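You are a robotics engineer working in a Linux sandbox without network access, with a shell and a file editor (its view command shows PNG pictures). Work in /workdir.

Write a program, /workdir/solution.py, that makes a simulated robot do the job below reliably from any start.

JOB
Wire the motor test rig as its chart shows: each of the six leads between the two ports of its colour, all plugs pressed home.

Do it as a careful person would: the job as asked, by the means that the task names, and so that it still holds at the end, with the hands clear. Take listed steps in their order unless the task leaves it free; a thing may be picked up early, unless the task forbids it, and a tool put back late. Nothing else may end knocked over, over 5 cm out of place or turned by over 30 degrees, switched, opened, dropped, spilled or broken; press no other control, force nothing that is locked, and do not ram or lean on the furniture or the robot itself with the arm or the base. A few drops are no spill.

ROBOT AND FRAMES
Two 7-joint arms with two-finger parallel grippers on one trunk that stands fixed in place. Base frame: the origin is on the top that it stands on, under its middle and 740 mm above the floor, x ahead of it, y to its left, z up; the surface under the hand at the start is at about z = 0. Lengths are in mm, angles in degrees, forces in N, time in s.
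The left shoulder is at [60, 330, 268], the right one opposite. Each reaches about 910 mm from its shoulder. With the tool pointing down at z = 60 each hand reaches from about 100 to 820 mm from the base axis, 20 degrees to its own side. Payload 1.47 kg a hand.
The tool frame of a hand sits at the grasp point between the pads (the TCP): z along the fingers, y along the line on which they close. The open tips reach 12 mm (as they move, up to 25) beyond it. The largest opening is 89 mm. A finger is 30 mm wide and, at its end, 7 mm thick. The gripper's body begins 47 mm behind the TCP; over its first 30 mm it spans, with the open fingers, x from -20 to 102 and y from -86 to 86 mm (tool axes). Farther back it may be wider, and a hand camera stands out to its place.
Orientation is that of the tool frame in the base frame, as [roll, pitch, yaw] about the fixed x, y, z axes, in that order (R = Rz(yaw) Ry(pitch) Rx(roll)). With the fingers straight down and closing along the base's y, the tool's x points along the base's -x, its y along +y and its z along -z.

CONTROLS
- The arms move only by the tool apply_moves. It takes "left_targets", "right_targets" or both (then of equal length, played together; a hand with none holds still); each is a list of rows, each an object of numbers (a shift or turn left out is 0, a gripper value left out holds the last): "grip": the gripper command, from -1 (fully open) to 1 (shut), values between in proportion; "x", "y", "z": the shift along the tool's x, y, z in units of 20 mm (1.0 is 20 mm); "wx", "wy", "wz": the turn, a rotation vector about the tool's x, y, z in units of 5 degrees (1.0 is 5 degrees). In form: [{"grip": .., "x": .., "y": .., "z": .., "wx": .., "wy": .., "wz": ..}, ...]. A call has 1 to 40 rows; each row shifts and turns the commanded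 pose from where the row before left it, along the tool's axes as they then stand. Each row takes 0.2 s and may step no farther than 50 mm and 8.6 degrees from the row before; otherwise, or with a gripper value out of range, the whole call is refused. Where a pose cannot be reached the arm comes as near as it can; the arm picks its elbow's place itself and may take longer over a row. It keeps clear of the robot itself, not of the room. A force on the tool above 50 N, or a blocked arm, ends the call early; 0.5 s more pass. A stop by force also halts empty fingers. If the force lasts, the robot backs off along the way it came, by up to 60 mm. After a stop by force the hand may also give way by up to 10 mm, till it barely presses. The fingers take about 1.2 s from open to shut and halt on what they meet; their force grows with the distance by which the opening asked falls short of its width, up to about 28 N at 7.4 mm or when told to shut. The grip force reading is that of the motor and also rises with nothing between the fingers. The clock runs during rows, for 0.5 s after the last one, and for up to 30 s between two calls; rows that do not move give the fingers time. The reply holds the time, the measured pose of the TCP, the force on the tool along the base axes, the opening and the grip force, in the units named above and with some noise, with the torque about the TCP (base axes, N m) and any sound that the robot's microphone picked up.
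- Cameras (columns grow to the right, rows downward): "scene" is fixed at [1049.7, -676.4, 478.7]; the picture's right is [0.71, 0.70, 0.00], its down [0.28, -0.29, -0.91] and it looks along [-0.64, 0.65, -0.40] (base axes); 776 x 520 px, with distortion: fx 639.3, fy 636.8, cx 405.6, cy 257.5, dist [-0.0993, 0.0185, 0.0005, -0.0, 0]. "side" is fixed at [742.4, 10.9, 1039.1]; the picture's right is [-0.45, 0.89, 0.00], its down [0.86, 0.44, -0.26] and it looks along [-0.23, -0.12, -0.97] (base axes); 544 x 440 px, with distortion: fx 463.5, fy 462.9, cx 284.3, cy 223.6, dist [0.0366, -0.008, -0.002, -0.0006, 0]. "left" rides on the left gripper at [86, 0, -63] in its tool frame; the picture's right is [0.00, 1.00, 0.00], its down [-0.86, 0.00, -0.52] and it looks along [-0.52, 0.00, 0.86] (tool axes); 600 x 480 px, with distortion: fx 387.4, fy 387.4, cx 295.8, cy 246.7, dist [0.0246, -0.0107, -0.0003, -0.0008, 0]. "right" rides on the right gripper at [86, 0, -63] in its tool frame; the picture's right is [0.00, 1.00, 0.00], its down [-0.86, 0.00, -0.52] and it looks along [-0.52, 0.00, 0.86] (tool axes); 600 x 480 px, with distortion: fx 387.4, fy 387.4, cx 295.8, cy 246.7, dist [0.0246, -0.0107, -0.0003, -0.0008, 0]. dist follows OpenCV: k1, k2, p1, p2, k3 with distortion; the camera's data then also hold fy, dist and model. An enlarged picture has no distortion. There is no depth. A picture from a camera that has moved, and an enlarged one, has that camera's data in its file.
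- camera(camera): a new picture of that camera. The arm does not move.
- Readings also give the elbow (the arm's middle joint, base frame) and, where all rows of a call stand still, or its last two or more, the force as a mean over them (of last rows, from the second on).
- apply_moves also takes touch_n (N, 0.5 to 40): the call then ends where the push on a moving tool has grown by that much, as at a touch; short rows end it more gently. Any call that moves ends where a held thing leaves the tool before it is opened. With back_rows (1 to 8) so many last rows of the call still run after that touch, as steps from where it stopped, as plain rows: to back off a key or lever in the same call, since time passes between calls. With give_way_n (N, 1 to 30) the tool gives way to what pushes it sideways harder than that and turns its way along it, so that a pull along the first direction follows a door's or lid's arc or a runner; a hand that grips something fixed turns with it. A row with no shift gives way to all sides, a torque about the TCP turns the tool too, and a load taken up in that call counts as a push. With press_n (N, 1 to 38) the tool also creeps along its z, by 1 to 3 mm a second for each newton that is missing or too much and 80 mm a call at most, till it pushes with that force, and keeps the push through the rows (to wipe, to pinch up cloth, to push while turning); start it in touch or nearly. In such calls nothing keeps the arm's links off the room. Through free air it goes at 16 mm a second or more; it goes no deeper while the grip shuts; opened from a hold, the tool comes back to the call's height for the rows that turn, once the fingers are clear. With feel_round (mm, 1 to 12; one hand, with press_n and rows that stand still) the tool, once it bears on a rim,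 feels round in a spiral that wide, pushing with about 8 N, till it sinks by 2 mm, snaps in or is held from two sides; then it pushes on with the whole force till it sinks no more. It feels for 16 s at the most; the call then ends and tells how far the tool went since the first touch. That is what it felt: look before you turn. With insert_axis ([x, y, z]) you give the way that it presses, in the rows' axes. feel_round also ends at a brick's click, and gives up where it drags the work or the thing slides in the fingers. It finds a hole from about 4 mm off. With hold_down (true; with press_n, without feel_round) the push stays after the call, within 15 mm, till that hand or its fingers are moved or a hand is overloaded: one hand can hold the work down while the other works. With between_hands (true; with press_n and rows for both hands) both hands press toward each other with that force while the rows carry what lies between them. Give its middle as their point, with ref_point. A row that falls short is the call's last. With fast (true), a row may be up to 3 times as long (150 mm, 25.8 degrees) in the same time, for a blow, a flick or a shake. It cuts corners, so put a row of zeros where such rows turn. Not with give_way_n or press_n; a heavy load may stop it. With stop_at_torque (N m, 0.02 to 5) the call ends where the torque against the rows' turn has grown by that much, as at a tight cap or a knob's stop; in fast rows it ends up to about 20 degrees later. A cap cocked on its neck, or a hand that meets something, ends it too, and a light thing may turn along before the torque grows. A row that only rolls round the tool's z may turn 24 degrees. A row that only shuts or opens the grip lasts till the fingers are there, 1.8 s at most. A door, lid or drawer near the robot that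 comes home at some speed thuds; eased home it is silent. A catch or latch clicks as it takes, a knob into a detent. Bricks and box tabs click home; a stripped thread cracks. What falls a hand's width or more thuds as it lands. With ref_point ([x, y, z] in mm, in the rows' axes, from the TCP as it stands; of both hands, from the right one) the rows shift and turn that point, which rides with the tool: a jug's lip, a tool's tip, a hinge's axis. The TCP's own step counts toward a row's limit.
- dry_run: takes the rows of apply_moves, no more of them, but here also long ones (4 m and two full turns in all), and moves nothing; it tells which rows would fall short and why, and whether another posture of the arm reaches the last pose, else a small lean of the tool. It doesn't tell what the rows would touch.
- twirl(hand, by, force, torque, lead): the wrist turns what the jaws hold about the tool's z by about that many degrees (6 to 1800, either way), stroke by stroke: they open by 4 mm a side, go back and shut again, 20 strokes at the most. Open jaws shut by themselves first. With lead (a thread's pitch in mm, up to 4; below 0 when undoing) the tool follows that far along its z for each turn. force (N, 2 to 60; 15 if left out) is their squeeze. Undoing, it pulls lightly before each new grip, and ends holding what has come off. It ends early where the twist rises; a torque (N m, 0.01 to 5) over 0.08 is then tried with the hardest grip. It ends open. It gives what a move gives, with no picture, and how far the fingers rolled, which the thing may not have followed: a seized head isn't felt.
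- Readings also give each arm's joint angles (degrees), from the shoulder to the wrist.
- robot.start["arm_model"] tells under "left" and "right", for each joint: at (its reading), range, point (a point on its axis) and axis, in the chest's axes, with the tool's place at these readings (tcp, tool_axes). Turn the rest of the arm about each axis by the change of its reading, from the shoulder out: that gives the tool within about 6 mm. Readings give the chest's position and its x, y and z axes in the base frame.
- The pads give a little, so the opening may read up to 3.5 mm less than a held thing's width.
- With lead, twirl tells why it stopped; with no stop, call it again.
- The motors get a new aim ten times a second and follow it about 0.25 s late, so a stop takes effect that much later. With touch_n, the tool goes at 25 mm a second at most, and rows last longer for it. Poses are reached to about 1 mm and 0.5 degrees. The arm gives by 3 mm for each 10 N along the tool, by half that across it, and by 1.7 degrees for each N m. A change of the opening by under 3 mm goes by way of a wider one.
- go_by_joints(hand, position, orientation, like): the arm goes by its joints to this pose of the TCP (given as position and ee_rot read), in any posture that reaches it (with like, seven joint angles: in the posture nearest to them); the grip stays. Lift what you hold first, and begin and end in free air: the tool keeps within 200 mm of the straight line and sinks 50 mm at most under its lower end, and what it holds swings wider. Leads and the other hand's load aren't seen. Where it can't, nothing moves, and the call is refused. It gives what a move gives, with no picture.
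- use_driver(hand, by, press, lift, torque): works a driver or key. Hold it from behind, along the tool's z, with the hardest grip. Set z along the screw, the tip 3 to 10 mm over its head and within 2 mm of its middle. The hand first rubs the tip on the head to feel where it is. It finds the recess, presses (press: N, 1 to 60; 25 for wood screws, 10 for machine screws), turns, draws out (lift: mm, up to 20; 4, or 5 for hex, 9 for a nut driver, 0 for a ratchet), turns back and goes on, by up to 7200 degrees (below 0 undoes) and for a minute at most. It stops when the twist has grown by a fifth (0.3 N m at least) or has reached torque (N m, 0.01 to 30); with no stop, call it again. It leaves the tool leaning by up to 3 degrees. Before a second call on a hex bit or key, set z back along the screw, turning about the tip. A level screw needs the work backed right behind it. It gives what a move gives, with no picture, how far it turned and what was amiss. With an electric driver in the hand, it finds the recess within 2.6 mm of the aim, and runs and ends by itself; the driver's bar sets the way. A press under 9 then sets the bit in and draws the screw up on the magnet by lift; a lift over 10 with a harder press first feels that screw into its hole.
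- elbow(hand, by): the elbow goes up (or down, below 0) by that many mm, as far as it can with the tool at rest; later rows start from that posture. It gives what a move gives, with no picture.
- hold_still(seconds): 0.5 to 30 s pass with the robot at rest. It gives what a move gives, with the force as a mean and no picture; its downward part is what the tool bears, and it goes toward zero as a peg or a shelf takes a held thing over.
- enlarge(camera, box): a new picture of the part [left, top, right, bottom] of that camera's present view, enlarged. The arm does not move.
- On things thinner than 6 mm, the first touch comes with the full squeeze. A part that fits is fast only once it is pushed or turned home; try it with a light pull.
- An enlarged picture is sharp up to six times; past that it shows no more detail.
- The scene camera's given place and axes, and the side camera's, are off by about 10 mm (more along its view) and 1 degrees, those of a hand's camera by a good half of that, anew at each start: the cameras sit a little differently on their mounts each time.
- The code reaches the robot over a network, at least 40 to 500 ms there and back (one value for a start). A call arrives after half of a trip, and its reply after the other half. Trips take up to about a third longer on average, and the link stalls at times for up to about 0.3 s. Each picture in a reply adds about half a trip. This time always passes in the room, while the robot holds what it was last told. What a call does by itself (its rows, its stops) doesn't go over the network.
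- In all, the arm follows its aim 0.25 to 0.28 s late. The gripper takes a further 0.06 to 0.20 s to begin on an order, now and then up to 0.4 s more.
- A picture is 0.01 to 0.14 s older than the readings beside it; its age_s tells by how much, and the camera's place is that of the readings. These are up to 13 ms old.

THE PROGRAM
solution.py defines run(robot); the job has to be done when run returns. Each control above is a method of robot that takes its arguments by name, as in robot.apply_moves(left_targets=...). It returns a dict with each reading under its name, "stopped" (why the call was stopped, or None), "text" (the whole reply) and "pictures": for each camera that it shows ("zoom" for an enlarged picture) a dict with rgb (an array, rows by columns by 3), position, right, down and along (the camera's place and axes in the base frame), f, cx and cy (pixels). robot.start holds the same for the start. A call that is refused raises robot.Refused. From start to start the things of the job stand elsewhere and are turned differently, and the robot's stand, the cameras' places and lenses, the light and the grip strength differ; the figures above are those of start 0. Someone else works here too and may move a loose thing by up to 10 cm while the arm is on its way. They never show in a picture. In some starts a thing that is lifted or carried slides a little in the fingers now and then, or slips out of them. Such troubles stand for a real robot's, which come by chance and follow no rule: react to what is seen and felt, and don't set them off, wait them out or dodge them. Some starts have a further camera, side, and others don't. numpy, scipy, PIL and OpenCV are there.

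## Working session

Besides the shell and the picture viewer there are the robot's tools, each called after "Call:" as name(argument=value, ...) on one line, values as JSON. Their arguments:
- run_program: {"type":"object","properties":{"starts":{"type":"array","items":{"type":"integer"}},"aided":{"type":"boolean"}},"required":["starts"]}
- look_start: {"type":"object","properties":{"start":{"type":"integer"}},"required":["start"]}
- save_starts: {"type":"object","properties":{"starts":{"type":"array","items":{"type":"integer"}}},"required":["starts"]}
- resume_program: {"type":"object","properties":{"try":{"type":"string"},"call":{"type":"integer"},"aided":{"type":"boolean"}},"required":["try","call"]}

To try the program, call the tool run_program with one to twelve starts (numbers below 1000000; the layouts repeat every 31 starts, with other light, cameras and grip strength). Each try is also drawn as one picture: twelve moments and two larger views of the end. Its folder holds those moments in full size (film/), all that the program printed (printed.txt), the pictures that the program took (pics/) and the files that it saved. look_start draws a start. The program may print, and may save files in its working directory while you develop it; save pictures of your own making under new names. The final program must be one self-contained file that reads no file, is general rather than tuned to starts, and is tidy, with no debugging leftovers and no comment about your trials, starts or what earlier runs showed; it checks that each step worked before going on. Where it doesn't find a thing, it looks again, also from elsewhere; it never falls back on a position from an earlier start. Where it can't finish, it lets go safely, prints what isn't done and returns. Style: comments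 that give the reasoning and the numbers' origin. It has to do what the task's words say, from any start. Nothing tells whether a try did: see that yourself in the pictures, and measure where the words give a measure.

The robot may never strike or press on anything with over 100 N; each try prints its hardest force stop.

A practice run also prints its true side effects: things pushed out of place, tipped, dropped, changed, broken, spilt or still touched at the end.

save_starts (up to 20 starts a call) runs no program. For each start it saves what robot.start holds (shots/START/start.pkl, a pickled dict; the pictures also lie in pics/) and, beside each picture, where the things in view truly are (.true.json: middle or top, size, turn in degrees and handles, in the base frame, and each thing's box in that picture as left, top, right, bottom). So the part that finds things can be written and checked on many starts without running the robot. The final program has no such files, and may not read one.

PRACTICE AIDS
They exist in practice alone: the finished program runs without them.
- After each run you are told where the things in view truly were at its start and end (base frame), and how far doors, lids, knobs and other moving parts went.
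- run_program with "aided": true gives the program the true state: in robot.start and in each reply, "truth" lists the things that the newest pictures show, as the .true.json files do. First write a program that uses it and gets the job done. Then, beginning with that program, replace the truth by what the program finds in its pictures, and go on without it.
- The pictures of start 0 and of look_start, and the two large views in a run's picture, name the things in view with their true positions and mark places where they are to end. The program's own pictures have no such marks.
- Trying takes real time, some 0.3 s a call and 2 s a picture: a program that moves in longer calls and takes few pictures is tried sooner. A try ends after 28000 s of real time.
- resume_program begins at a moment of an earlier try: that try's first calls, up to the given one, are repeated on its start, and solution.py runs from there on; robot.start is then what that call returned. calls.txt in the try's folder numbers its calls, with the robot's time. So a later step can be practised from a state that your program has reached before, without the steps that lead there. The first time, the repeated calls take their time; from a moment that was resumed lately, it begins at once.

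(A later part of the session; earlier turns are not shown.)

```bash
cd /workdir && sed -n 420,870p solution.py
```

```text
    body.  Edges that were there before the plug came, in the same view, don't count.
    """
    middle = grid[grid.shape[0] // 2, grid.shape[1] // 2]
    plane = np.stack([grid[1, 0] - grid[0, 0], grid[0, 1] - grid[0, 0]])
    normal = unit(np.cross(*plane))
    step = np.linalg.norm(plane[0])
    field = edge_field(view.sample(grid), 0.8) - (edge_field(before.sample(grid), 0.8) if before else 0)
    field = blur(field * view.shows(grid, 2)[..., None].astype(np.float32), 0.5 / step)

    def cast(points):
        rays = points - view.place
        hits = view.place + rays * ((middle - view.place) @ normal / (rays @ normal))[..., None]
        return ((hits - middle) @ plane.T / step ** 2)[..., ::-1]

    maps = []
    for plug in poses:
        points, tangents, weights = outline(shape, plug, view.place)
        spots = cast(plug.face + points @ plug.axes.T)
        ways = doubled(cast(plug.face + (points + 0.1 * tangents) @ plug.axes.T) - spots)
        reach = int(np.abs(spots).max()) + 2
        stencil = np.zeros((2 * reach + 1, 2 * reach + 1, 2), np.float32)
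        columns, rows = np.round(spots + reach).astype(int).T
        np.add.at(stencil, (rows, columns), ways * (weights / weights.sum())[:, None])
        score = sum(cv2.filter2D(field[..., c], -1, stencil[..., c], borderType=cv2.BORDER_CONSTANT) for c in (0, 1))
        if np.ndim(wanted):
            score *= shifted(wanted, *cast(plug.face + plug.axes @ shape.parts[1].mean(axis=0))[::-1])
        maps.append(score)
    best, which = np.max(maps, axis=0), np.argmax(maps, axis=0)
    found = []
    for _ in range(count):
        peak = np.unravel_index(np.argmax(best), best.shape)
        plug = poses[which[peak]]
        nearer = (plug.face - view.place) @ normal / ((middle - view.place) @ normal)
        found.append(Plug(view.place + nearer * (grid[peak] - view.place), plug.axes, best[peak]))
        cv2.circle(best, (int(peak[1]), int(peak[0])), int(5 / step), -1, -1)
    return found


# ------------------------------------------------------------ finding plugs

# Hue of each lead against the bench, as the bearing of (log red/green, log green/blue).
HUES = {"red": 0, "orange": 45, "yellow": 86, "blue": -125}


def has_colour(rgb, bench, colour):
    """Which pixels have the lead's colour; judged against the bench, to cancel light and cast."""
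    ratio = np.log((rgb + 8) / (bench + 8))
    warm, bright = ratio[..., 0] - ratio[..., 1], ratio[..., 1] - ratio[..., 2]
    coloured = np.hypot(warm, bright) > 0.33
    if colour not in HUES:
        return ~coloured & ((ratio.max(axis=-1) < -0.35) == (colour == "black"))
    off = {name: np.abs(wrap(np.degrees(np.arctan2(bright, warm)) - hue)) for name, hue in HUES.items()}
    return coloured & (off[colour] <= np.minimum(35, np.min(list(off.values()), axis=0)))


def body_middle(plug):
    return plug.face - 10 * plug.axes[:, 2]


def colour_share(view, plug, bench, colour, along=range(-17, -2), across=range(-4, 5)):
    """The share of a patch in the plug's frame, by default its body, that has the colour."""
    side = unit(np.cross(plug.axes[:, 2], plug.face - view.place))
    along, across = np.meshgrid(along, across)
    points = plug.face + along[..., None] * plug.axes[:, 2] + across[..., None] * side
    return has_colour(view.sample(points), bench, colour).mean()


def looks_like(view, plug, bench, colour):
    """Whether the body has the lead's colour and, unlike a part of something bigger, none beside its pin."""
    return colour_share(view, plug, bench, colour) > 0.5 and (
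        colour not in HUES or colour_share(view, plug, bench, colour, range(6, 16), (-7, -5, 5, 7)) < 0.4)


def hue_fits(view, plug, bench, colour):
    """A check for plugs in the hands' shade, where black and white only show by their lack of hue."""
    shares = {name: colour_share(view, plug, bench, name) for name in HUES}
    return shares[colour] > 0.4 if colour in HUES else max(shares.values()) < 0.5


def lying(angle):
    """The axes of a plug that lies flat with its pin towards angle."""
    return np.stack([heading(angle + 90), UP, heading(angle)], axis=1)


def standing(angle=0.0):
    """The axes of a plug that points down with its width towards angle."""
    return np.stack([heading(angle), heading(angle - 90), -UP], axis=1)


def bench_colour(rgb, tint):
    """The bench's tint at the brightness that it has among these pixels, most of which show it."""
    return tint * np.percentile(rgb.sum(axis=-1), 60) / tint.sum()


def scan_bench(view, centre, half, colour, heights, tint):
    """Likely places of the colour's plugs, lying within half of centre at these heights, and the bench's colour."""
    grid = level_grid(centre, half, 1.1 * half, 1.0)
    top = view.sample(grid)
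    bench = bench_colour(top[view.shows(grid)], tint)
    coloured = has_colour(top, bench, colour).astype(np.float32)
    # A plug is a small patch of its colour, unlike the motor or the model car; only white is like the bench.
    wanted = blur(coloured, 2.5) * (1 if colour == "white" else np.clip(2.5 - 2.5 * blur(coloured, 9), 0, 1))
    sight = (centre - view.place) / (centre - view.place)[2]
    poses = [Plug(centre + sight * (height - centre[2]), lying(angle))
             for height in heights for angle in np.arange(0, 360, 7.5)]
    return scan(view, grid, SHAPES[colour], poses, 4, wanted), bench


def ways_to_lie(shape, axes):
    """A flat plug that has fallen may also lie on its narrow side."""
    return [axes, axes @ turn(UP * 90)] if shape is FLAT else [axes]


def fit_lying(view, shape, guess):
    """The exact pose of a plug on the bench; it may rest askew on another lead."""
    def nudged(plug, axis):
        return [plug._replace(face=plug.face + shift * guess.axes[:, axis]) for shift in (0, 3, -3)]

    fits = []
    for axes in ways_to_lie(shape, guess.axes):
        fit = best_fit([view], shape, nudged(Plug(guess.face, axes), 2), (1.5, 3, 2), (4, 4, 8), guess.axes)
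        if fit.score > 0.45:
            # The plug's shadow has the same outline, a few mm to one side.
            fit = best_fit([view], shape, nudged(fit, 0), (0.7, 0.7, 0.7), (2, 2, 4), guess.axes)
        fits.append(fit)
    return max(fits, key=lambda plug: plug.score)


def fit_height(views, shape, plug):
    """A lying plug's pose from two views.  The first gave plug, but tells its height only within some 25 mm."""
    sight = body_middle(plug) - views[0].place
    level, fit = lying(bearing(plug.axes[:, 2])), plug._replace(score=0.0)
    for height, axes in product(range(6, 80, 6), ways_to_lie(shape, level)):
        middle = views[0].place + sight * (height - views[0].place[2]) / sight[2]
        if abs(height - plug.face[2]) < 30 and fit.score < 0.75:
            other = refine(views, shape, Plug(middle + 10 * axes[:, 2], axes), (1.5, 2.5, 1.5), (4, 3, 8), level)
            fit = max(fit, other, key=lambda plug: plug.score)
    # A plug that seems sunk into the bench is a little nearer to the second camera.
    sight = body_middle(fit) - views[1].place
    return fit._replace(face=fit.face + sight / sight[2] * max(shape.thickness / 2 - 1 - body_middle(fit)[2], 0))


def trace_cable(view, shape, plug, bench, colour):
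    """Points 3 mm apart along the first 110 mm of a lying plug's cable.

    Paths grow from the strain relief, bending by up to 12 degrees a step; those
    that best keep the lead's colour under them and an edge on either side go on.
    """
    field, bends = blur(edge_field(view.rgb, 1.3), 1.5), np.radians(np.arange(-12, 13, 4))
    paths, scores = (plug.face - 28 * plug.axes[:, 2])[None, None], np.zeros(1)
    angles = np.radians([bearing(-plug.axes[:, 2])])
    for _ in range(37):
        paths, angles = np.repeat(paths, len(bends), axis=0), np.add.outer(angles, bends).ravel()
        scores = np.add.outer(scores, -8 * bends ** 2).ravel()
        ways = np.stack([np.cos(angles), np.sin(angles), np.zeros_like(angles)], axis=1)
        points = paths[:, -1] + 3 * ways + np.outer(0.1 * (shape.cable - paths[:, -1, 2]), UP)
        uv = view.project(points + np.multiply.outer((1, -1), shape.cable * np.cross(UP, ways))).astype(np.float32)
        edges = cv2.remap(field, uv[..., 0], uv[..., 1], cv2.INTER_LINEAR)
        scores += (edges * doubled(view.project(points + ways) - view.project(points))).sum(axis=(0, 2))
        scores += has_colour(view.sample(points[None])[0], bench, colour)
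        best = np.argsort(-scores)[:300]
        paths, angles, scores = np.hstack([paths, points[:, None]])[best], angles[best], scores[best]
    return paths[0]


def scan_air(view, centre, reach, shape, before=None, eye=None):
    """Likely places of a plug that hangs within reach of centre; the depth is only rough.

    With eye, the plug is known to lie on the line from there through centre.
    A lead keeps a bend that it was given, so the plug may hang 50 degrees askew.
    """
    sight = unit(centre - view.place)
    across = unit(np.cross(sight, UP))
    plane = level_grid(np.zeros(3), (reach if eye is None else 0.5 * reach) + 30, reach + 20, 0.9)
    grid = centre + plane[..., :1] * np.cross(sight, across) + plane[..., 1:2] * across
    wanted = 1.0
    if eye is not None:
        wanted = np.exp(-np.square((grid - centre) @ unit(np.cross(sight, centre - eye)) / 6)).astype(np.float32)
    poses = [Plug(view.place + (centre - view.place) * depth,
                  turn(sight * sway) @ turn(across * nod) @ standing(bearing(across) + roll))
             for depth in 1.1 ** np.arange(-3, 4) for sway in range(-56, 57, 8) for nod in (-15, 8, 30)
             for roll in ((0, 40, -40, 80) if shape is FLAT else (11,))]
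    return scan(view, grid, shape, poses, 4, wanted, before)


def fit_hanging(views, shape, first, seconds):
    """The pose of a hanging plug from its place in the first view and its likely places in the second."""
    fit = first._replace(score=0.0)
    for second in seconds:
        rays = [unit(body_middle(plug) - view.place) for plug, view in zip((first, second), views)]
        lengths = np.linalg.lstsq(np.stack([rays[0], -rays[1]], axis=1), views[1].place - views[0].place, rcond=None)[0]
        middle = np.mean([view.place + length * ray for view, length, ray in zip(views, lengths, rays)], axis=0)
        # Each view gives a plane that holds the plug's axis.
        pin = unit(np.cross(np.cross(rays[0], first.axes[:, 2]), np.cross(rays[1], second.axes[:, 2])))
        pins = (pin * np.sign(-pin[2]), unit(first.axes[:, 2] + second.axes[:, 2]))
        guesses = [Plug(middle + 10 * pin, turn_onto(-UP, pin) @ standing(roll))
                   for pin in pins for roll in (range(0, 180, 45) if shape is FLAT else (11,))]
        fit = max(fit, best_fit(views, shape, guesses, (2.5, 2.5, 2.5), (7, 7, 12)), key=lambda plug: plug.score)
        if fit.score > 0.62:
            break
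    return fit


def stands_home(view, shape, socket, yaw):
    """Whether the view shows a plug that stands on the socket rather than above it.

    A seated plug fits by 0.5 to 0.85 at its true height, and by 0.2 less when
    that is taken 3.5 mm or more too high, which is where the catch would hold it.
    """
    field, heights = edge_field(view.rgb, 1.3), np.arange(-1.5, shape.pin, 0.5)
    side, body = unit(np.cross(socket - view.place, UP)), shape._replace(parts=shape.parts[1:])
    scores = []
    for roll in (90,) if shape is FLAT else (0, 15, 30):
        plug = Plug(socket, standing(yaw + roll))
        points, tangents, weights = outline(body, plug, view.place, view.covers)
        if len(points) < 0.8 * len(outline(body, plug, view.place)[0]):
            return False
        # The body's foot has the colour of the socket's ring and shows no edge.
        weights = weights * (points[:, 2] < -3)
        for shift in np.arange(-1.5, 1.6, 0.3):
            faces = socket + shift * side + np.outer(heights, UP)
            scores.append(np.average(agreement(view, field, points, tangents, faces, plug.axes[None]), 1, weights))
    best = np.max(scores, axis=0)
    return best[heights <= 1.5].max() > max(0.45, best[heights >= 3.5].max() + 0.12)

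# ---------------------------------------------------------------- the hands

class Setback(Exception):
    """A step did not work out; the caller takes stock and tries again."""


def swing_between(start, end):
    """The turn about the vertical between two attitudes, by way of the front.

    The wrist's end stop lies with the camera towards the shoulder.
    """
    swing = bearing(end[:, 0]) - bearing(start[:, 0])
    return wrap(swing) if abs(wrap(swing)) < 20 else swing


class Hands:
    """Moves, grips and pictures in base-frame terms."""

    def __init__(self, robot):
        self.robot = robot
        self.reading = robot.start
        # A picture that shows nothing of what is sought can also leave a fit with no points to go on.
        self.troubles = (Setback, robot.Refused, ValueError, IndexError, ZeroDivisionError, cv2.error)
        self.aim = {hand: self.pose(hand) for hand in HANDS}
        self.errors = {hand: np.zeros(7) for hand in HANDS}
        self.sounds = []
        # One view of each camera with the tool's pose then: it tells where the camera rides.
        self.first = {hand: (self.raw_look(hand), self.pose(hand)) for hand in HANDS}

    def pose(self, hand):
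        angles = self.reading[hand + "_ee_rot"]
        return (np.array(self.reading[hand + "_position"], float),
                Rotation.from_euler("xyz", angles, degrees=True).as_matrix())

    def width(self, hand):
        return self.reading[hand + "_gripper_width"]

    def force(self, hand):
        return np.array(self.reading[hand + "_force"], float)

    def heard(self, sound, since):
        return any(sound in sounds for sounds in self.sounds[since:])

    def send(self, rows, **options):
        """One call of apply_moves; gives why it was stopped, or None."""
        self.reading = self.robot.apply_moves(**{h + "_targets": r for h, r in rows.items()}, **options)
        self.sounds.append(str(self.reading.get("heard", "")))
        return self.reading["stopped"]

    def rows_to(self, hand, goal, shares):
        """Rows along the straight line to goal, with the turn about the vertical kept apart."""
        (p0, r0), (p1, r1) = self.aim[hand], goal
        swing = swing_between(r0, r1)
        rest = turn_of(r0.T @ turn(-UP * swing) @ r1)
        rows, p, r = [], p0, r0
        for share in shares:
            p_next, r_next = p0 + share * (p1 - p0), turn(UP * swing * share) @ r0 @ turn(rest * share)
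            values = np.r_[r.T @ (p_next - p) / 20, turn_of(r.T @ r_next) / 5]
            rows.append(dict(zip(("x", "y", "z", "wx", "wy", "wz"), map(float, values))))
            p, r = p_next, r_next
        return rows

    def move(self, goals, openings=None, step=45.0, **options):
        """Move hands to (position, axes) together; gives why it was stopped, or None.

        The speed rises and falls as a sine, so that a hanging lead swings
        little; step is the longest row.  Rows may turn 8.6 degrees at most.
        """
        count = 1
        for hand, (position, axes) in goals.items():
            p0, r0 = self.aim[hand]
            swing = swing_between(r0, axes)
            angle = abs(swing) + np.linalg.norm(turn_of(r0.T @ turn(-UP * swing) @ axes))
            count = max(count, math.ceil(math.pi / 2 * max(np.linalg.norm(position - p0) / step, angle / 8.4)))
        shares = (1 - np.cos(np.pi * np.arange(1, count + 1) / count)) / 2
        rows = {hand: self.rows_to(hand, goal, shares) for hand, goal in goals.items()}
        for hand, opening in (openings or {}).items():
            rows[hand][0]["grip"] = self.grip_value(opening)
        stopped = None
        for first in range(0, count, 40):
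            stopped = stopped or self.send({h: r[first:first + 40] for h, r in rows.items()}, **options)
        for hand, goal in goals.items():
            # After a stop, or short of a pose, the robot goes on from where it got to.
            self.aim[hand] = self.pose(hand) if stopped or not self.is_at(hand, goal) else goal
        return stopped

    def unwind(self, hand, position, axes):
        """Go to a pose in the plain posture: elbow up, wrist in the middle of its range.

        An arm may start with its wrist wound either way, and a turn against
        the stop would make it swing its elbow down to the chart.
        """
        angles = Rotation.from_matrix(axes).as_euler("xyz", degrees=True)
        self.reading = self.robot.go_by_joints(hand=hand, position=[float(v) for v in position],
                                               orientation=[float(v) for v in angles],
                                               like=[20, -10, 0, 105, 0, 85, 30])
        self.aim[hand] = self.pose(hand)

    def is_at(self, hand, goal):
        position, axes = self.pose(hand)
        return np.linalg.norm(position - goal[0]) < 6 and np.linalg.norm(turn_of(axes.T @ goal[1])) < 3

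    def go(self, goals, openings=None, step=45.0):
        """A move through free air that has to arrive; an arm that had to shift its elbow gets a second go."""
        for _ in range(2):
            stopped = self.move(goals, openings, step)
            if stopped:
                raise Setback(stopped)
            if all(self.is_at(hand, goal) for hand, goal in goals.items()):
                return
        raise Setback("a pose was out of reach")

    def probe(self, hand, by, force, step=5.0):
        """A shift that ends where it meets that force; True if it did."""
        position, axes = self.aim[hand]
        return bool(self.move({hand: (position + by, axes)}, step=step, touch_n=force))

    def shift(self, hand, by, step=45.0):
        self.go({hand: (self.aim[hand][0] + by, self.aim[hand][1])}, step=step)

    def settle(self, hand, position, tolerance):
        """The joints have about 1 mm of play; trim the aim by what the readings show."""
        for _ in range(3):
            error = position - self.pose(hand)[0]
            if np.linalg.norm(error) < tolerance:
                break
            self.shift(hand, 0.8 * error)

    @staticmethod
    def grip_value(opening):
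        return float(np.clip(1 - opening / 44.5, -1, 1))

    def grip(self, hand, opening):
        self.send({hand: [{"grip": self.grip_value(opening)}]})
        return self.width(hand)

    def wait(self, seconds):
        self.reading = self.robot.hold_still(seconds=seconds)
        self.sounds.append(str(self.reading.get("heard", "")))

    def raw_look(self, hand):
        return View(self.robot.camera(camera=hand)["pictures"][hand])

    def fingers(self):
        """The corners of all four fingers, each tip's first."""
        boxes = []
        for hand in HANDS:
            (p, r), gap = self.pose(hand), self.width(hand) / 2
            for side in (1, -1):
                corners = [[x, side * y, z] for z in (FINGER_TIP, -30)
                           for x in (-FINGER_HALF, FINGER_HALF) for y in (gap, gap + 8)]
                boxes.append(p + corners @ r.T)
        return boxes

    def camera_now(self, hand):
        """The hand's camera where it stands now (with an old picture), for aiming."""
        view, (p0, r0) = self.first[hand]
        p, r = self.pose(hand)
        view = copy.copy(view)
        view.place, view.axes = p + r @ r0.T @ (view.place - p0), view.axes @ r0 @ r.T
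        return view.corrected(self.errors[hand])

    def look(self, hand, point, half):
        """An enlarged picture that reaches half mm up and down from point."""
        camera = self.camera_now(hand)
        size = np.array(camera.rgb.shape[1::-1], float)
        reach = np.minimum(half * camera.focal / max(camera.depth(point), 1) * [1.25, 1], size / 2)
        middle = np.clip(camera.project(point), reach, size - reach)
        box = [int(v) for v in np.r_[np.ceil(middle - reach), middle + reach]]
        view = View(self.robot.enlarge(camera=hand, box=box)["pictures"]["zoom"]).corrected(self.errors[hand])
        view.covers = self.fingers()
        return view

    def viewpoint(self, hand, target, distance, axes):
        """The tool's pose that puts target in the middle of the picture at that distance."""
        view, (p0, r0) = self.first[hand]
        return target - axes @ r0.T @ (view.place - p0 + distance * view.axes[2]), axes



# --------------------------------------------------------------- the survey

def find_rig(hands):
    """The rig's rough pose; a true match scores 9 of 12 or more, clutter under 4."""
    for hand in HANDS:
        points, score = match_rig(hands.first[hand][0], (460, 0), (130, 150), np.arange(-12, 13, 2))
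        if score > 7:
            return rig_from_sockets(points)
    for hand, place in (("left", (460, 60, 0)), ("right", (460, -60, 0)), ("left", (560, 150, 0))):
        hands.go({OTHER[hand]: (np.array([450, -330 * SIDE[hand], 380]), attitude(0))})
        hands.go({hand: hands.viewpoint(hand, np.array(place), 440, attitude(10 * SIDE[hand]))})
        points, score = match_rig(hands.raw_look(hand), place[:2], (180, 200), np.arange(-30, 31, 2))
        if score > 6:
            return rig_from_sockets(points)
    raise Setback("the rig was not found")


def survey(hands):
    """The rig's exact pose; calibrates both hand cameras on its sockets on the way.

    Two far views a quarter turn apart tell a camera's errors from the rig's
    place; a near, leaning one makes them hold where the plugs are handled.
    """
    # 400 mm is well over the chart (250 mm), even though a joint move may sink by 50.
    hands.go({hand: (np.r_[hands.aim[hand][0][:2], 400], hands.aim[hand][1]) for hand in HANDS},
             dict.fromkeys(HANDS, 60))
    for hand in HANDS:
        hands.unwind(hand, [450, 190 * SIDE[hand], 380], attitude(10 * SIDE[hand]))
    rig = find_rig(hands)
    middle = rig_to_base(rig, SOCKET_POINTS.mean(axis=0))
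    sightings = []
    for stations in ([(105, 250, 10, 0), (50, 240, 100, 5)], [(60, 170, 55, LEAN)], [(80, 210, 30, 15)]):
        for offset, distance, azimuth, lean in stations:
            hands.go({hand: hands.viewpoint(hand, middle + [0, offset * SIDE[hand], 0], distance,
                                            attitude(azimuth * SIDE[hand], lean)) for hand in HANDS})
            for hand in HANDS:
                raw = hands.raw_look(hand)
                view = raw.corrected(hands.errors[hand])
                guesses, _ = match_rig(view, middle, (25, 25), rig[2] + np.array([-2, 0, 2]))
                seen = sight_sockets(view, guesses)
                if len(seen) >= 4:
                    sightings.append((hand, raw, seen))
        if sightings:
            rig, hands.errors, misfit = solve_rig(sightings, rig)
            if min(sum(hand == who for who, _, _ in sightings) for hand in HANDS) >= 3 and misfit < 0.5:
                return rig
```

```bash
cd /workdir && sed -n 870,1230p solution.py
```

```text
                return rig
    raise Setback("the cameras could not be calibrated on the rig")


# ------------------------------------------------------------------ the job

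# The corners of the rig's board (10 mm thick) and its middle along y, from the same pictures as the sockets.
BOARD = np.array([[-38, -256], [97, 188]])
RIG_MIDDLE = -32
# Where an arm stands; with its hand upright within 215 mm of there, its elbow would reach the wall.
SHOULDER = (60, 330)
# So many setbacks on one lead, and it is left till the others are done.
MAX_SETBACKS = 10
# Fingers that are shut further than this hold no plug's body (9.5 mm or more).
THINNEST = 8.0

# A plug held for plugging, in the tool's frame: upright when the hand leans by
# LEAN, with its face 3.5 mm lower than the lowest corner of the fingers.
GRIP_PIN = np.array([math.sin(math.radians(LEAN)), 0, math.cos(math.radians(LEAN))])
GRIP_FACE = np.array([8, 0, FINGER_TIP]) + GRIP_PIN * ((FINGER_HALF - 8) * GRIP_PIN[0] + 3.5)

# How a hand holds a plug: for plugging (then plug is its pose in the tool's
# frame), or as it was picked up, with the pin to the camera (way 1) or from it (-1).
Hold = namedtuple("Hold", "plug way", defaults=[None, 1])
Find = namedtuple("Find", "hand plug view")

# Where a free plug is taken.  place is in the rig's frame, with y from the rig's middle
# towards the holder's side: just past the board, and high enough for the taker's camera
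# to clear what stands below it.  The cable is stiff, so the holder stands off from the
# plug by offset (towards its camera, across, up); it leans where it has to reach far.
# The taker looks from one of the pairs of azimuths in views; it can come from anywhere within sides.
Hang = namedtuple("Hang", "place offset lean views sides")
HANG_FROM_LEVEL = Hang((-8, 250, 160), (88, 0, 205), 0, [(98, 68)], (60, 95))
HANG_FROM_UPRIGHT = Hang((25, -235, 104), (60, 28, 156), 15, [(22, 55), (95, 62)], (15, 120))


def carrying(face, axes):
    """The tool's pose that has a plug's face at that point, in the plugging grip."""
    return face - axes @ GRIP_FACE, axes


def lean_of(axes):
    return math.degrees(math.asin(-axes[2, 0]))


class Job:
    """The steps of wiring a lead; each checks its result and raises Setback if it is amiss."""

    def __init__(self, hands, rig):
        self.hands = hands
        self.rig = rig
        self.held = dict.fromkeys(HANDS)
        self.home = set()
        self.checked = set()
        self.misses = []
        self.setbacks = 0
        self.tint = {}

    def at(self, x, y, z):
        return rig_to_base(self.rig, [x, y, z])

    def on_rig(self, point):
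        return (point - self.at(0, 0, 0)) @ turn(UP * self.rig[2])

    def socket(self, colour, hand):
        return self.at(*SOCKETS[colour][hand])

    def seated(self, colour):
        return [hand for hand in HANDS if (colour, hand) in self.home]

    def holders(self):
        """The hands that still hold their plug."""
        for hand in HANDS:
            if self.held[hand] and self.hands.width(hand) < THINNEST:
                self.held[hand] = None
        return [hand for hand in HANDS if self.held[hand]]

    def still_holding(self, *hands):
        if not set(hands) <= set(self.holders()):
            raise Setback("a plug slipped out of the fingers")

    def close_on(self, hand, shape):
        """Shut the fingers; True if what they met is as thick as the plug's body."""
        return shape.thickness - 1.5 < self.hands.grip(hand, 0) < shape.width + 2

    def let_go(self, hand, opening):
        self.held[hand] = None
        self.hands.grip(hand, opening)

    # ---- finding a lead and picking it up

    def lookout(self, hand, y=None, azimuth=0):
        """A pose that looks down on the bench, 16 degrees off the vertical to avoid glare."""
        y = RIG_MIDDLE + 300 * SIDE[hand] if y is None else y
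        return self.hands.viewpoint(hand, self.at(0, y, 6), 350, attitude(azimuth, -15))

    def raise_elbow(self, hand):
        """An empty hand whose elbow stays low at the lookout (560 mm is usual) has its arm wound up: unwind it."""
        hands, (position, axes) = self.hands, self.lookout(hand)
        if hands.reading[hand + "_elbow"][2] < 470:
            hands.move({hand: (position, axes)})
        if hands.reading[hand + "_elbow"][2] < 470:
            hands.move({hand: (position + UP * 130, axes)})
            hands.unwind(hand, position + UP * 130, axes)
            hands.go({hand: (position, axes)})

    def learn_tint(self, hand):
        """Most of what a hand sees from its lookout is bare bench."""
        view = self.hands.raw_look(hand)
        self.tint[hand] = np.median(view.sample(level_grid(self.at(-20, RIG_MIDDLE + 290 * SIDE[hand], 0),
                                                           130, 70, 4)), axis=(0, 1))

    def spot(self, hand, colour, centre, half, heights):
        """The colour's plugs round a place on the bench, each confirmed in an enlarged picture."""
        whole = self.hands.look(hand, centre, half)
        guesses, bench = scan_bench(whole, centre, half, colour, heights, self.tint[hand])
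        finds = []
        for guess in guesses:
            if guess.score < max(0.2, 0.75 * guesses[0].score):
                break
            if any(np.linalg.norm(np.cross(body_middle(guess) - body_middle(find.plug), whole.axes[2])) < 15
                   for find in finds if find.plug.score > 0.8):
                continue
            view = self.hands.look(hand, body_middle(guess), 32)
            plug = fit_lying(view, SHAPES[colour], guess)
            if plug.score > 0.58 and looks_like(view, plug, bench, colour) and self.within_reach(hand, plug.face):
                finds.append(Find(hand, plug, view))
        return finds

    def search(self, colour):
        """Yields what is found, view by view: beside the rig, further back, on it and further out."""
        # After a setback the cameras look from another side.
        azimuth = (0, 25, -25)[self.setbacks % 3]
        self.hands.go({hand: self.lookout(hand, azimuth=azimuth) for hand in HANDS}, dict.fromkeys(HANDS, 89))
        for hand in HANDS:
            self.raise_elbow(hand)
        for hand in set(HANDS) - set(self.tint):
            self.learn_tint(hand)
        # The side nearer to the lead's sockets is the likelier one.
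        order = sorted(HANDS, key=lambda hand: -SIDE[hand] * (SOCKETS[colour]["right"][1] - RIG_MIDDLE))
        for x, half in ((30, 140), (-160, 120)):
            for hand in order:
                yield self.spot(hand, colour, self.at(x, RIG_MIDDLE + 300 * SIDE[hand], 6), half, [6])
        for y in (-170, 110, -25, -500, 450):
            hand = "left" if y > 0 else "right"
            self.hands.go({hand: self.lookout(hand, y, azimuth), OTHER[hand]: self.lookout(OTHER[hand])})
            yield self.spot(hand, colour, self.at(10, y, 6), 140, [6, 16, 42, 60])

    @staticmethod
    def picking_attitude(plug):
        """Fingers astride the plug, with the camera over its pin (way 1) unless that points to the rear."""
        way = 1 if abs(bearing(plug.axes[:, 2])) < 105 else -1
        return attitude(bearing(way * plug.axes[:, 2])), way

    @staticmethod
    def within_reach(hand, point):
        return math.hypot(point[0] - SHOULDER[0], point[1] - SHOULDER[1] * SIDE[hand]) > 215

    def near_chart(self, plug):
        """Whether a hand over this plug may touch the chart, which is 400 mm wide and leans back behind the rig."""
        body = [[x, y, 0] for x in (-45, 102) for y in (-70, 0, 70)] @ self.picking_attitude(plug)[0].T
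        corners = self.on_rig(body_middle(plug) + body)
        return bool(np.any((corners[:, 0] < -90) & (np.abs(corners[:, 1] - RIG_MIDDLE) < 210)))

    def over_board(self, points):
        spots = self.on_rig(points)[..., :2]
        return bool(np.any(np.all((spots > BOARD[0] - 1) & (spots < BOARD[1] + 1), axis=-1)))

    def fingers_on_board(self, middle, azimuth, opening):
        """Whether a finger (7 mm thick) would land on the board if the hand came down there."""
        corners = [[x, side * (opening / 2 + 7), 0] for x in (-FINGER_HALF, 0, FINGER_HALF) for side in (1, -1)]
        return self.over_board(middle + corners @ turn(UP * azimuth).T)

    def misses_at(self, point):
        return sum(np.linalg.norm((point - miss)[:2]) < 20 for miss in self.misses)

    def pick(self, colour):
        def trouble(find):
            plug = find.plug
            return self.misses_at(body_middle(plug)) + 3.5 * self.near_chart(plug) + 2 * (plug.score < 0.66)

        finds = []
        for more in self.search(colour):
            finds += more
            if any(trouble(find) < 3 and find.plug.score >= 0.66 for find in finds):
                break
        if not finds:
            raise Setback("the lead was not found")
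        # Of two plugs alike, the one to the front is further from the chart.
        find = min(finds, key=lambda find: trouble(find) - find.plug.score - find.plug.face[0] / 1000)
        misses = self.misses_at(body_middle(find.plug))
        self.misses.append(body_middle(find.plug))
        plug = self.look_down_on(colour, find)
        # A plug that lies against the board is first pulled into the open; after a miss, the other way is tried.
        cramped = self.fingers_on_board(body_middle(plug), bearing(plug.axes[:, 2]), SHAPES[colour].width + 7)
        if cramped == (misses % 2 == 1) or not self.tug(colour, find.hand, plug):
            # After a miss, the grip goes further back or forward: something lies beside the plug.
            self.lift(colour, find.hand, plug, back=(-1, 8, -8)[misses % 3])

    def feel_to(self, hand, position, axes, opening, force=3):
        """A slow move near things that ends at a touch."""
        if self.hands.move({hand: (position, axes)}, {hand: opening}, touch_n=force):
            raise Setback("the way down to the lead is barred")

    def look_down_on(self, colour, find):
        """Bring the hand over a plug, high enough to clear the motor, and fit it in both pictures."""
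        hands, hand, middle = self.hands, find.hand, body_middle(find.plug)
        axes, wary = self.picking_attitude(find.plug)[0], self.near_chart(find.plug)
        hands.go({hand: (np.r_[middle[:2], 290 if wary else 190], axes), OTHER[hand]: self.lookout(OTHER[hand])},
                 {hand: 60})
        self.feel_to(hand, np.r_[middle[:2], 95 + max(middle[2], 6)], axes, 60, 1.5 if wary else 3)
        plug = fit_height([find.view, hands.look(hand, middle, 40)], SHAPES[colour], find.plug)
        # What stands high beside the rig is more likely part of another thing, so it has to fit better.
        if plug.score < (0.68 if plug.face[2] > 20 and not self.over_board(plug.face) else 0.54):
            raise Setback("the plug is not where it seemed to be")
        return plug

    def cable_grip(self, colour, hand, plug):
        """Where fingers open by 14 mm can straddle a plug's cable, and from which azimuth; None if nowhere.

        The hand leans by 20 degrees, away from the chart, so only the fingers'
        front corners come down on the cable; its camera then has to keep off the rig.
        """
        view = self.hands.look(hand, plug.face - 75 * plug.axes[:, 2], 65)
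        cable = trace_cable(view, SHAPES[colour], plug, bench_colour(view.rgb, self.tint[hand]), colour)
        options = []
        for number, skew, aside in product(range(4, len(cable) - 2), range(-20, 21, 10), (0, 2, -2)):
            azimuth = wrap(bearing(cable[number - 2] - cable[number + 2]), 180) + skew
            spot, ahead = cable[number] + aside * heading(azimuth + 90), heading(azimuth)
            if self.within_reach(hand, spot + 60 * ahead) and not self.over_board(spot + 110 * ahead) and not (
                    self.fingers_on_board(spot - 10 * ahead, azimuth, 15)):
                # Best near the plug, which then follows the hand, and squarely astride.
                cost = number / 15 + abs(skew) / 20 + abs(aside) / 4 + 2 * self.misses_at(spot)
                options.append((cost, spot, azimuth))
        return min(options, key=lambda option: option[0])[1:] if options else None

    def way_into_the_open(self, hand, plug):
        """The shift, up to 40 by 60 mm, that takes a plug to the barest bench with room for the fingers."""
        middle = body_middle(plug)
        top = self.hands.look(hand, middle, 100).sample(level_grid(middle, 65, 85, 1.0))
        # Things have rims of 12 % contrast or more within 2 mm; the hand's shadow is softer.
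        rims = cv2.morphologyEx(np.log(top + 25), cv2.MORPH_GRADIENT, np.ones((3, 3))).max(axis=-1) > 0.12
        clutter = cv2.blur(rims.astype(np.float32), (40, 44))

        def cost(shift):
            moved = plug._replace(face=plug.face + shift)
            x, y, _ = self.on_rig(middle + shift)
            # The bench ends 150 mm in front of the rig's origin and 370 mm to the right of its middle.
            faults = (x > 120, abs(y - RIG_MIDDLE) > 345, self.near_chart(moved), np.linalg.norm(shift) < 15,
                      self.fingers_on_board(middle + shift, bearing(plug.axes[:, 2]), 35),
                      not self.within_reach(hand, moved.face))
            return sum(faults) + clutter[65 + int(shift[0]), 85 + int(shift[1])] + np.linalg.norm(shift) / 1000

        return min(level_grid(np.zeros(3), 40, 60, 5).reshape(-1, 3), key=cost)

    def tug(self, colour, hand, plug):
        """Move a plug into the open by its cable; False if that can't be got at either."""
        hands, grip = self.hands, self.cable_grip(colour, hand, plug)
        if grip is None:
            return False
        (spot, azimuth), shift = grip, self.way_into_the_open(hand, plug)
        self.misses.append(spot)
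        self.setbacks += 1
        axes = attitude(azimuth, 20)
        position = np.r_[spot[:2], 0] + 4 * heading(azimuth) - axes @ [FINGER_HALF, 0, FINGER_TIP]
        self.feel_to(hand, position + UP * 80, axes, 14)
        self.feel_to(hand, position + UP * 30, axes, 14)
        hands.settle(hand, position + UP * 30, 0.8)
        hands.probe(hand, -UP * 36, 3)
        hands.shift(hand, UP * 0.8)
        if hands.grip(hand, 0) < 9:
            # 22 mm up, the plug passes over the others.
            hands.shift(hand, UP * 22)
            hands.probe(hand, shift, 5)
            hands.probe(hand, -UP * 20, 3)
        hands.grip(hand, 14)
        hands.shift(hand, UP * 150)
        return True

    def lift(self, colour, hand, plug, back):
        """Take a lying plug from above, that far behind its body's middle, and raise it till the lead hangs."""
        hands, shape = self.hands, SHAPES[colour]
        (axes, way), pin = self.picking_attitude(plug), heading(bearing(plug.axes[:, 2]))
        middle = body_middle(plug) - back * pin
        self.feel_to(hand, middle + UP * 50, axes, shape.width + 7)
        hands.settle(hand, middle + UP * 50, 0.8)
        self.straddle(hand, max(middle[2] - shape.thickness / 2, 0))
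        if not self.close_on(hand, shape):
            hands.grip(hand, shape.width + 7)
            raise Setback("the fingers did not close on the plug")
        self.held[hand] = Hold(way=way)
        self.misses.pop()
        # Rising back along the cable peels the lead off the bench instead of dragging it.
        top = hands.aim[hand][0] - 60 * pin
        top[0], top[2] = max(top[0], min(middle[0], self.rig[0])), 320
        hands.shift(hand, UP * 15)
        hands.go({hand: (top, axes)}, step=30)

    def straddle(self, hand, floor):
        """Lower the finger tips on both sides of a plug that lies at the height of floor."""
        hands = self.hands
        for slides_left in (2, 1, 0):
            if not hands.probe(hand, UP * (floor - 5 + FINGER_TIP - hands.aim[hand][0][2]), 3):
                return
            # Tips that stand on a single cable (5 mm) still reach the plug's flanks.
            if hands.pose(hand)[0][2] - FINGER_TIP < floor + 5.5 or not slides_left:
                break
            # One finger stands on another plug or on crossed leads; under some 8 N the torque tells which.
            # That finger then pushes the plug out by its own width and the gap, and steps down beside it.
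            hands.shift(hand, -UP * 2.5)
            hands.wait(0.5)
            axes = hands.pose(hand)[1]
            force, torque = hands.force(hand) @ axes, np.array(hands.reading[hand + "_ft_torque"]) @ axes
            side = -math.copysign(1, 1000 * torque[0] + FINGER_TIP * force[1])
            hands.shift(hand, UP * 3.7)
            hands.probe(hand, -13 * side * axes[:, 1], 4)
        hands.shift(hand, UP * 0.8)

    # ---- taking the hanging plug

    def present(self, colour, holder, hang, spin):
        """Hang the lead in front of the other hand, turned by spin; gives its free plug's pose."""
        place = self.at(hang.place[0], RIG_MIDDLE + hang.place[1] * SIDE[holder], hang.place[2])
        away = 70 * SIDE[holder] + spin
        pose = (place + turn(UP * away) @ (hang.offset * np.array([1, SIDE[holder], 1])),
                attitude(wrap(away + 90 * (self.held[holder].way - 1)), hang.lean))
        # A white plug hardly shows before the white chart, so it is first looked at against the rig.
        views = hang.views[(self.setbacks + (SHAPES[colour] is FLAT)) % len(hang.views)]
        # A cable keeps the kinks that it is given, and its plug then hangs some 40 mm higher.
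        for higher in (0, 40):
            plug = self.sight(colour, holder, pose, place + UP * higher, *SIDE[OTHER[holder]] * np.array(views))
            if plug:
                return plug
        raise Setback("the hanging plug was not seen")

    def sight(self, colour, holder, pose, place, first, second):
        """The plug that hangs near place, as the taker sees it from two azimuths; None if it doesn't."""
        hands, shape, taker = self.hands, SHAPES[colour], OTHER[holder]
        # The lead comes in a little more than a plug's length too low, and is then raised:
        # against any background, the plug's edges are the ones that are new.
        rise = UP * 24
        hands.go({holder: (pose[0] - rise, pose[1]),
                  taker: carrying(place + 130 * heading(first) + UP * 60, attitude(first, LEAN))},
                 {taker: 89}, step=30)
        hands.go({taker: carrying(place + 80 * heading(first), attitude(first, LEAN))})
        before = hands.look(taker, place + UP * 8, 80)
        hands.shift(holder, rise, step=10)
        hands.wait(0.5 + min(self.setbacks, 2))
        self.still_holding(holder)
        views = [hands.look(taker, place + UP * 8, 80)]
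        seen = [plug for plug in scan_air(views[0], place + UP * 8, 62, shape, before=before)
                if hue_fits(views[0], plug, self.tint[taker], colour)]
        for guess in seen[:2]:
            # The plug's size in the picture tells its distance no better than the plan does, so the two are averaged.
            sight = unit(body_middle(guess) - views[0].place)
            guess = guess._replace(face=guess.face - 0.5 * ((guess.face - place) @ sight) * sight)
            hands.go({taker: carrying(guess.face + 70 * heading(second), attitude(second, LEAN))})
            views[1:] = [hands.look(taker, body_middle(guess), 48)]
            seconds = scan_air(views[1], body_middle(guess), 40, shape, eye=views[0].place)
            plug = fit_hanging(views, shape, guess, seconds)
            if plug.score > 0.58:
```

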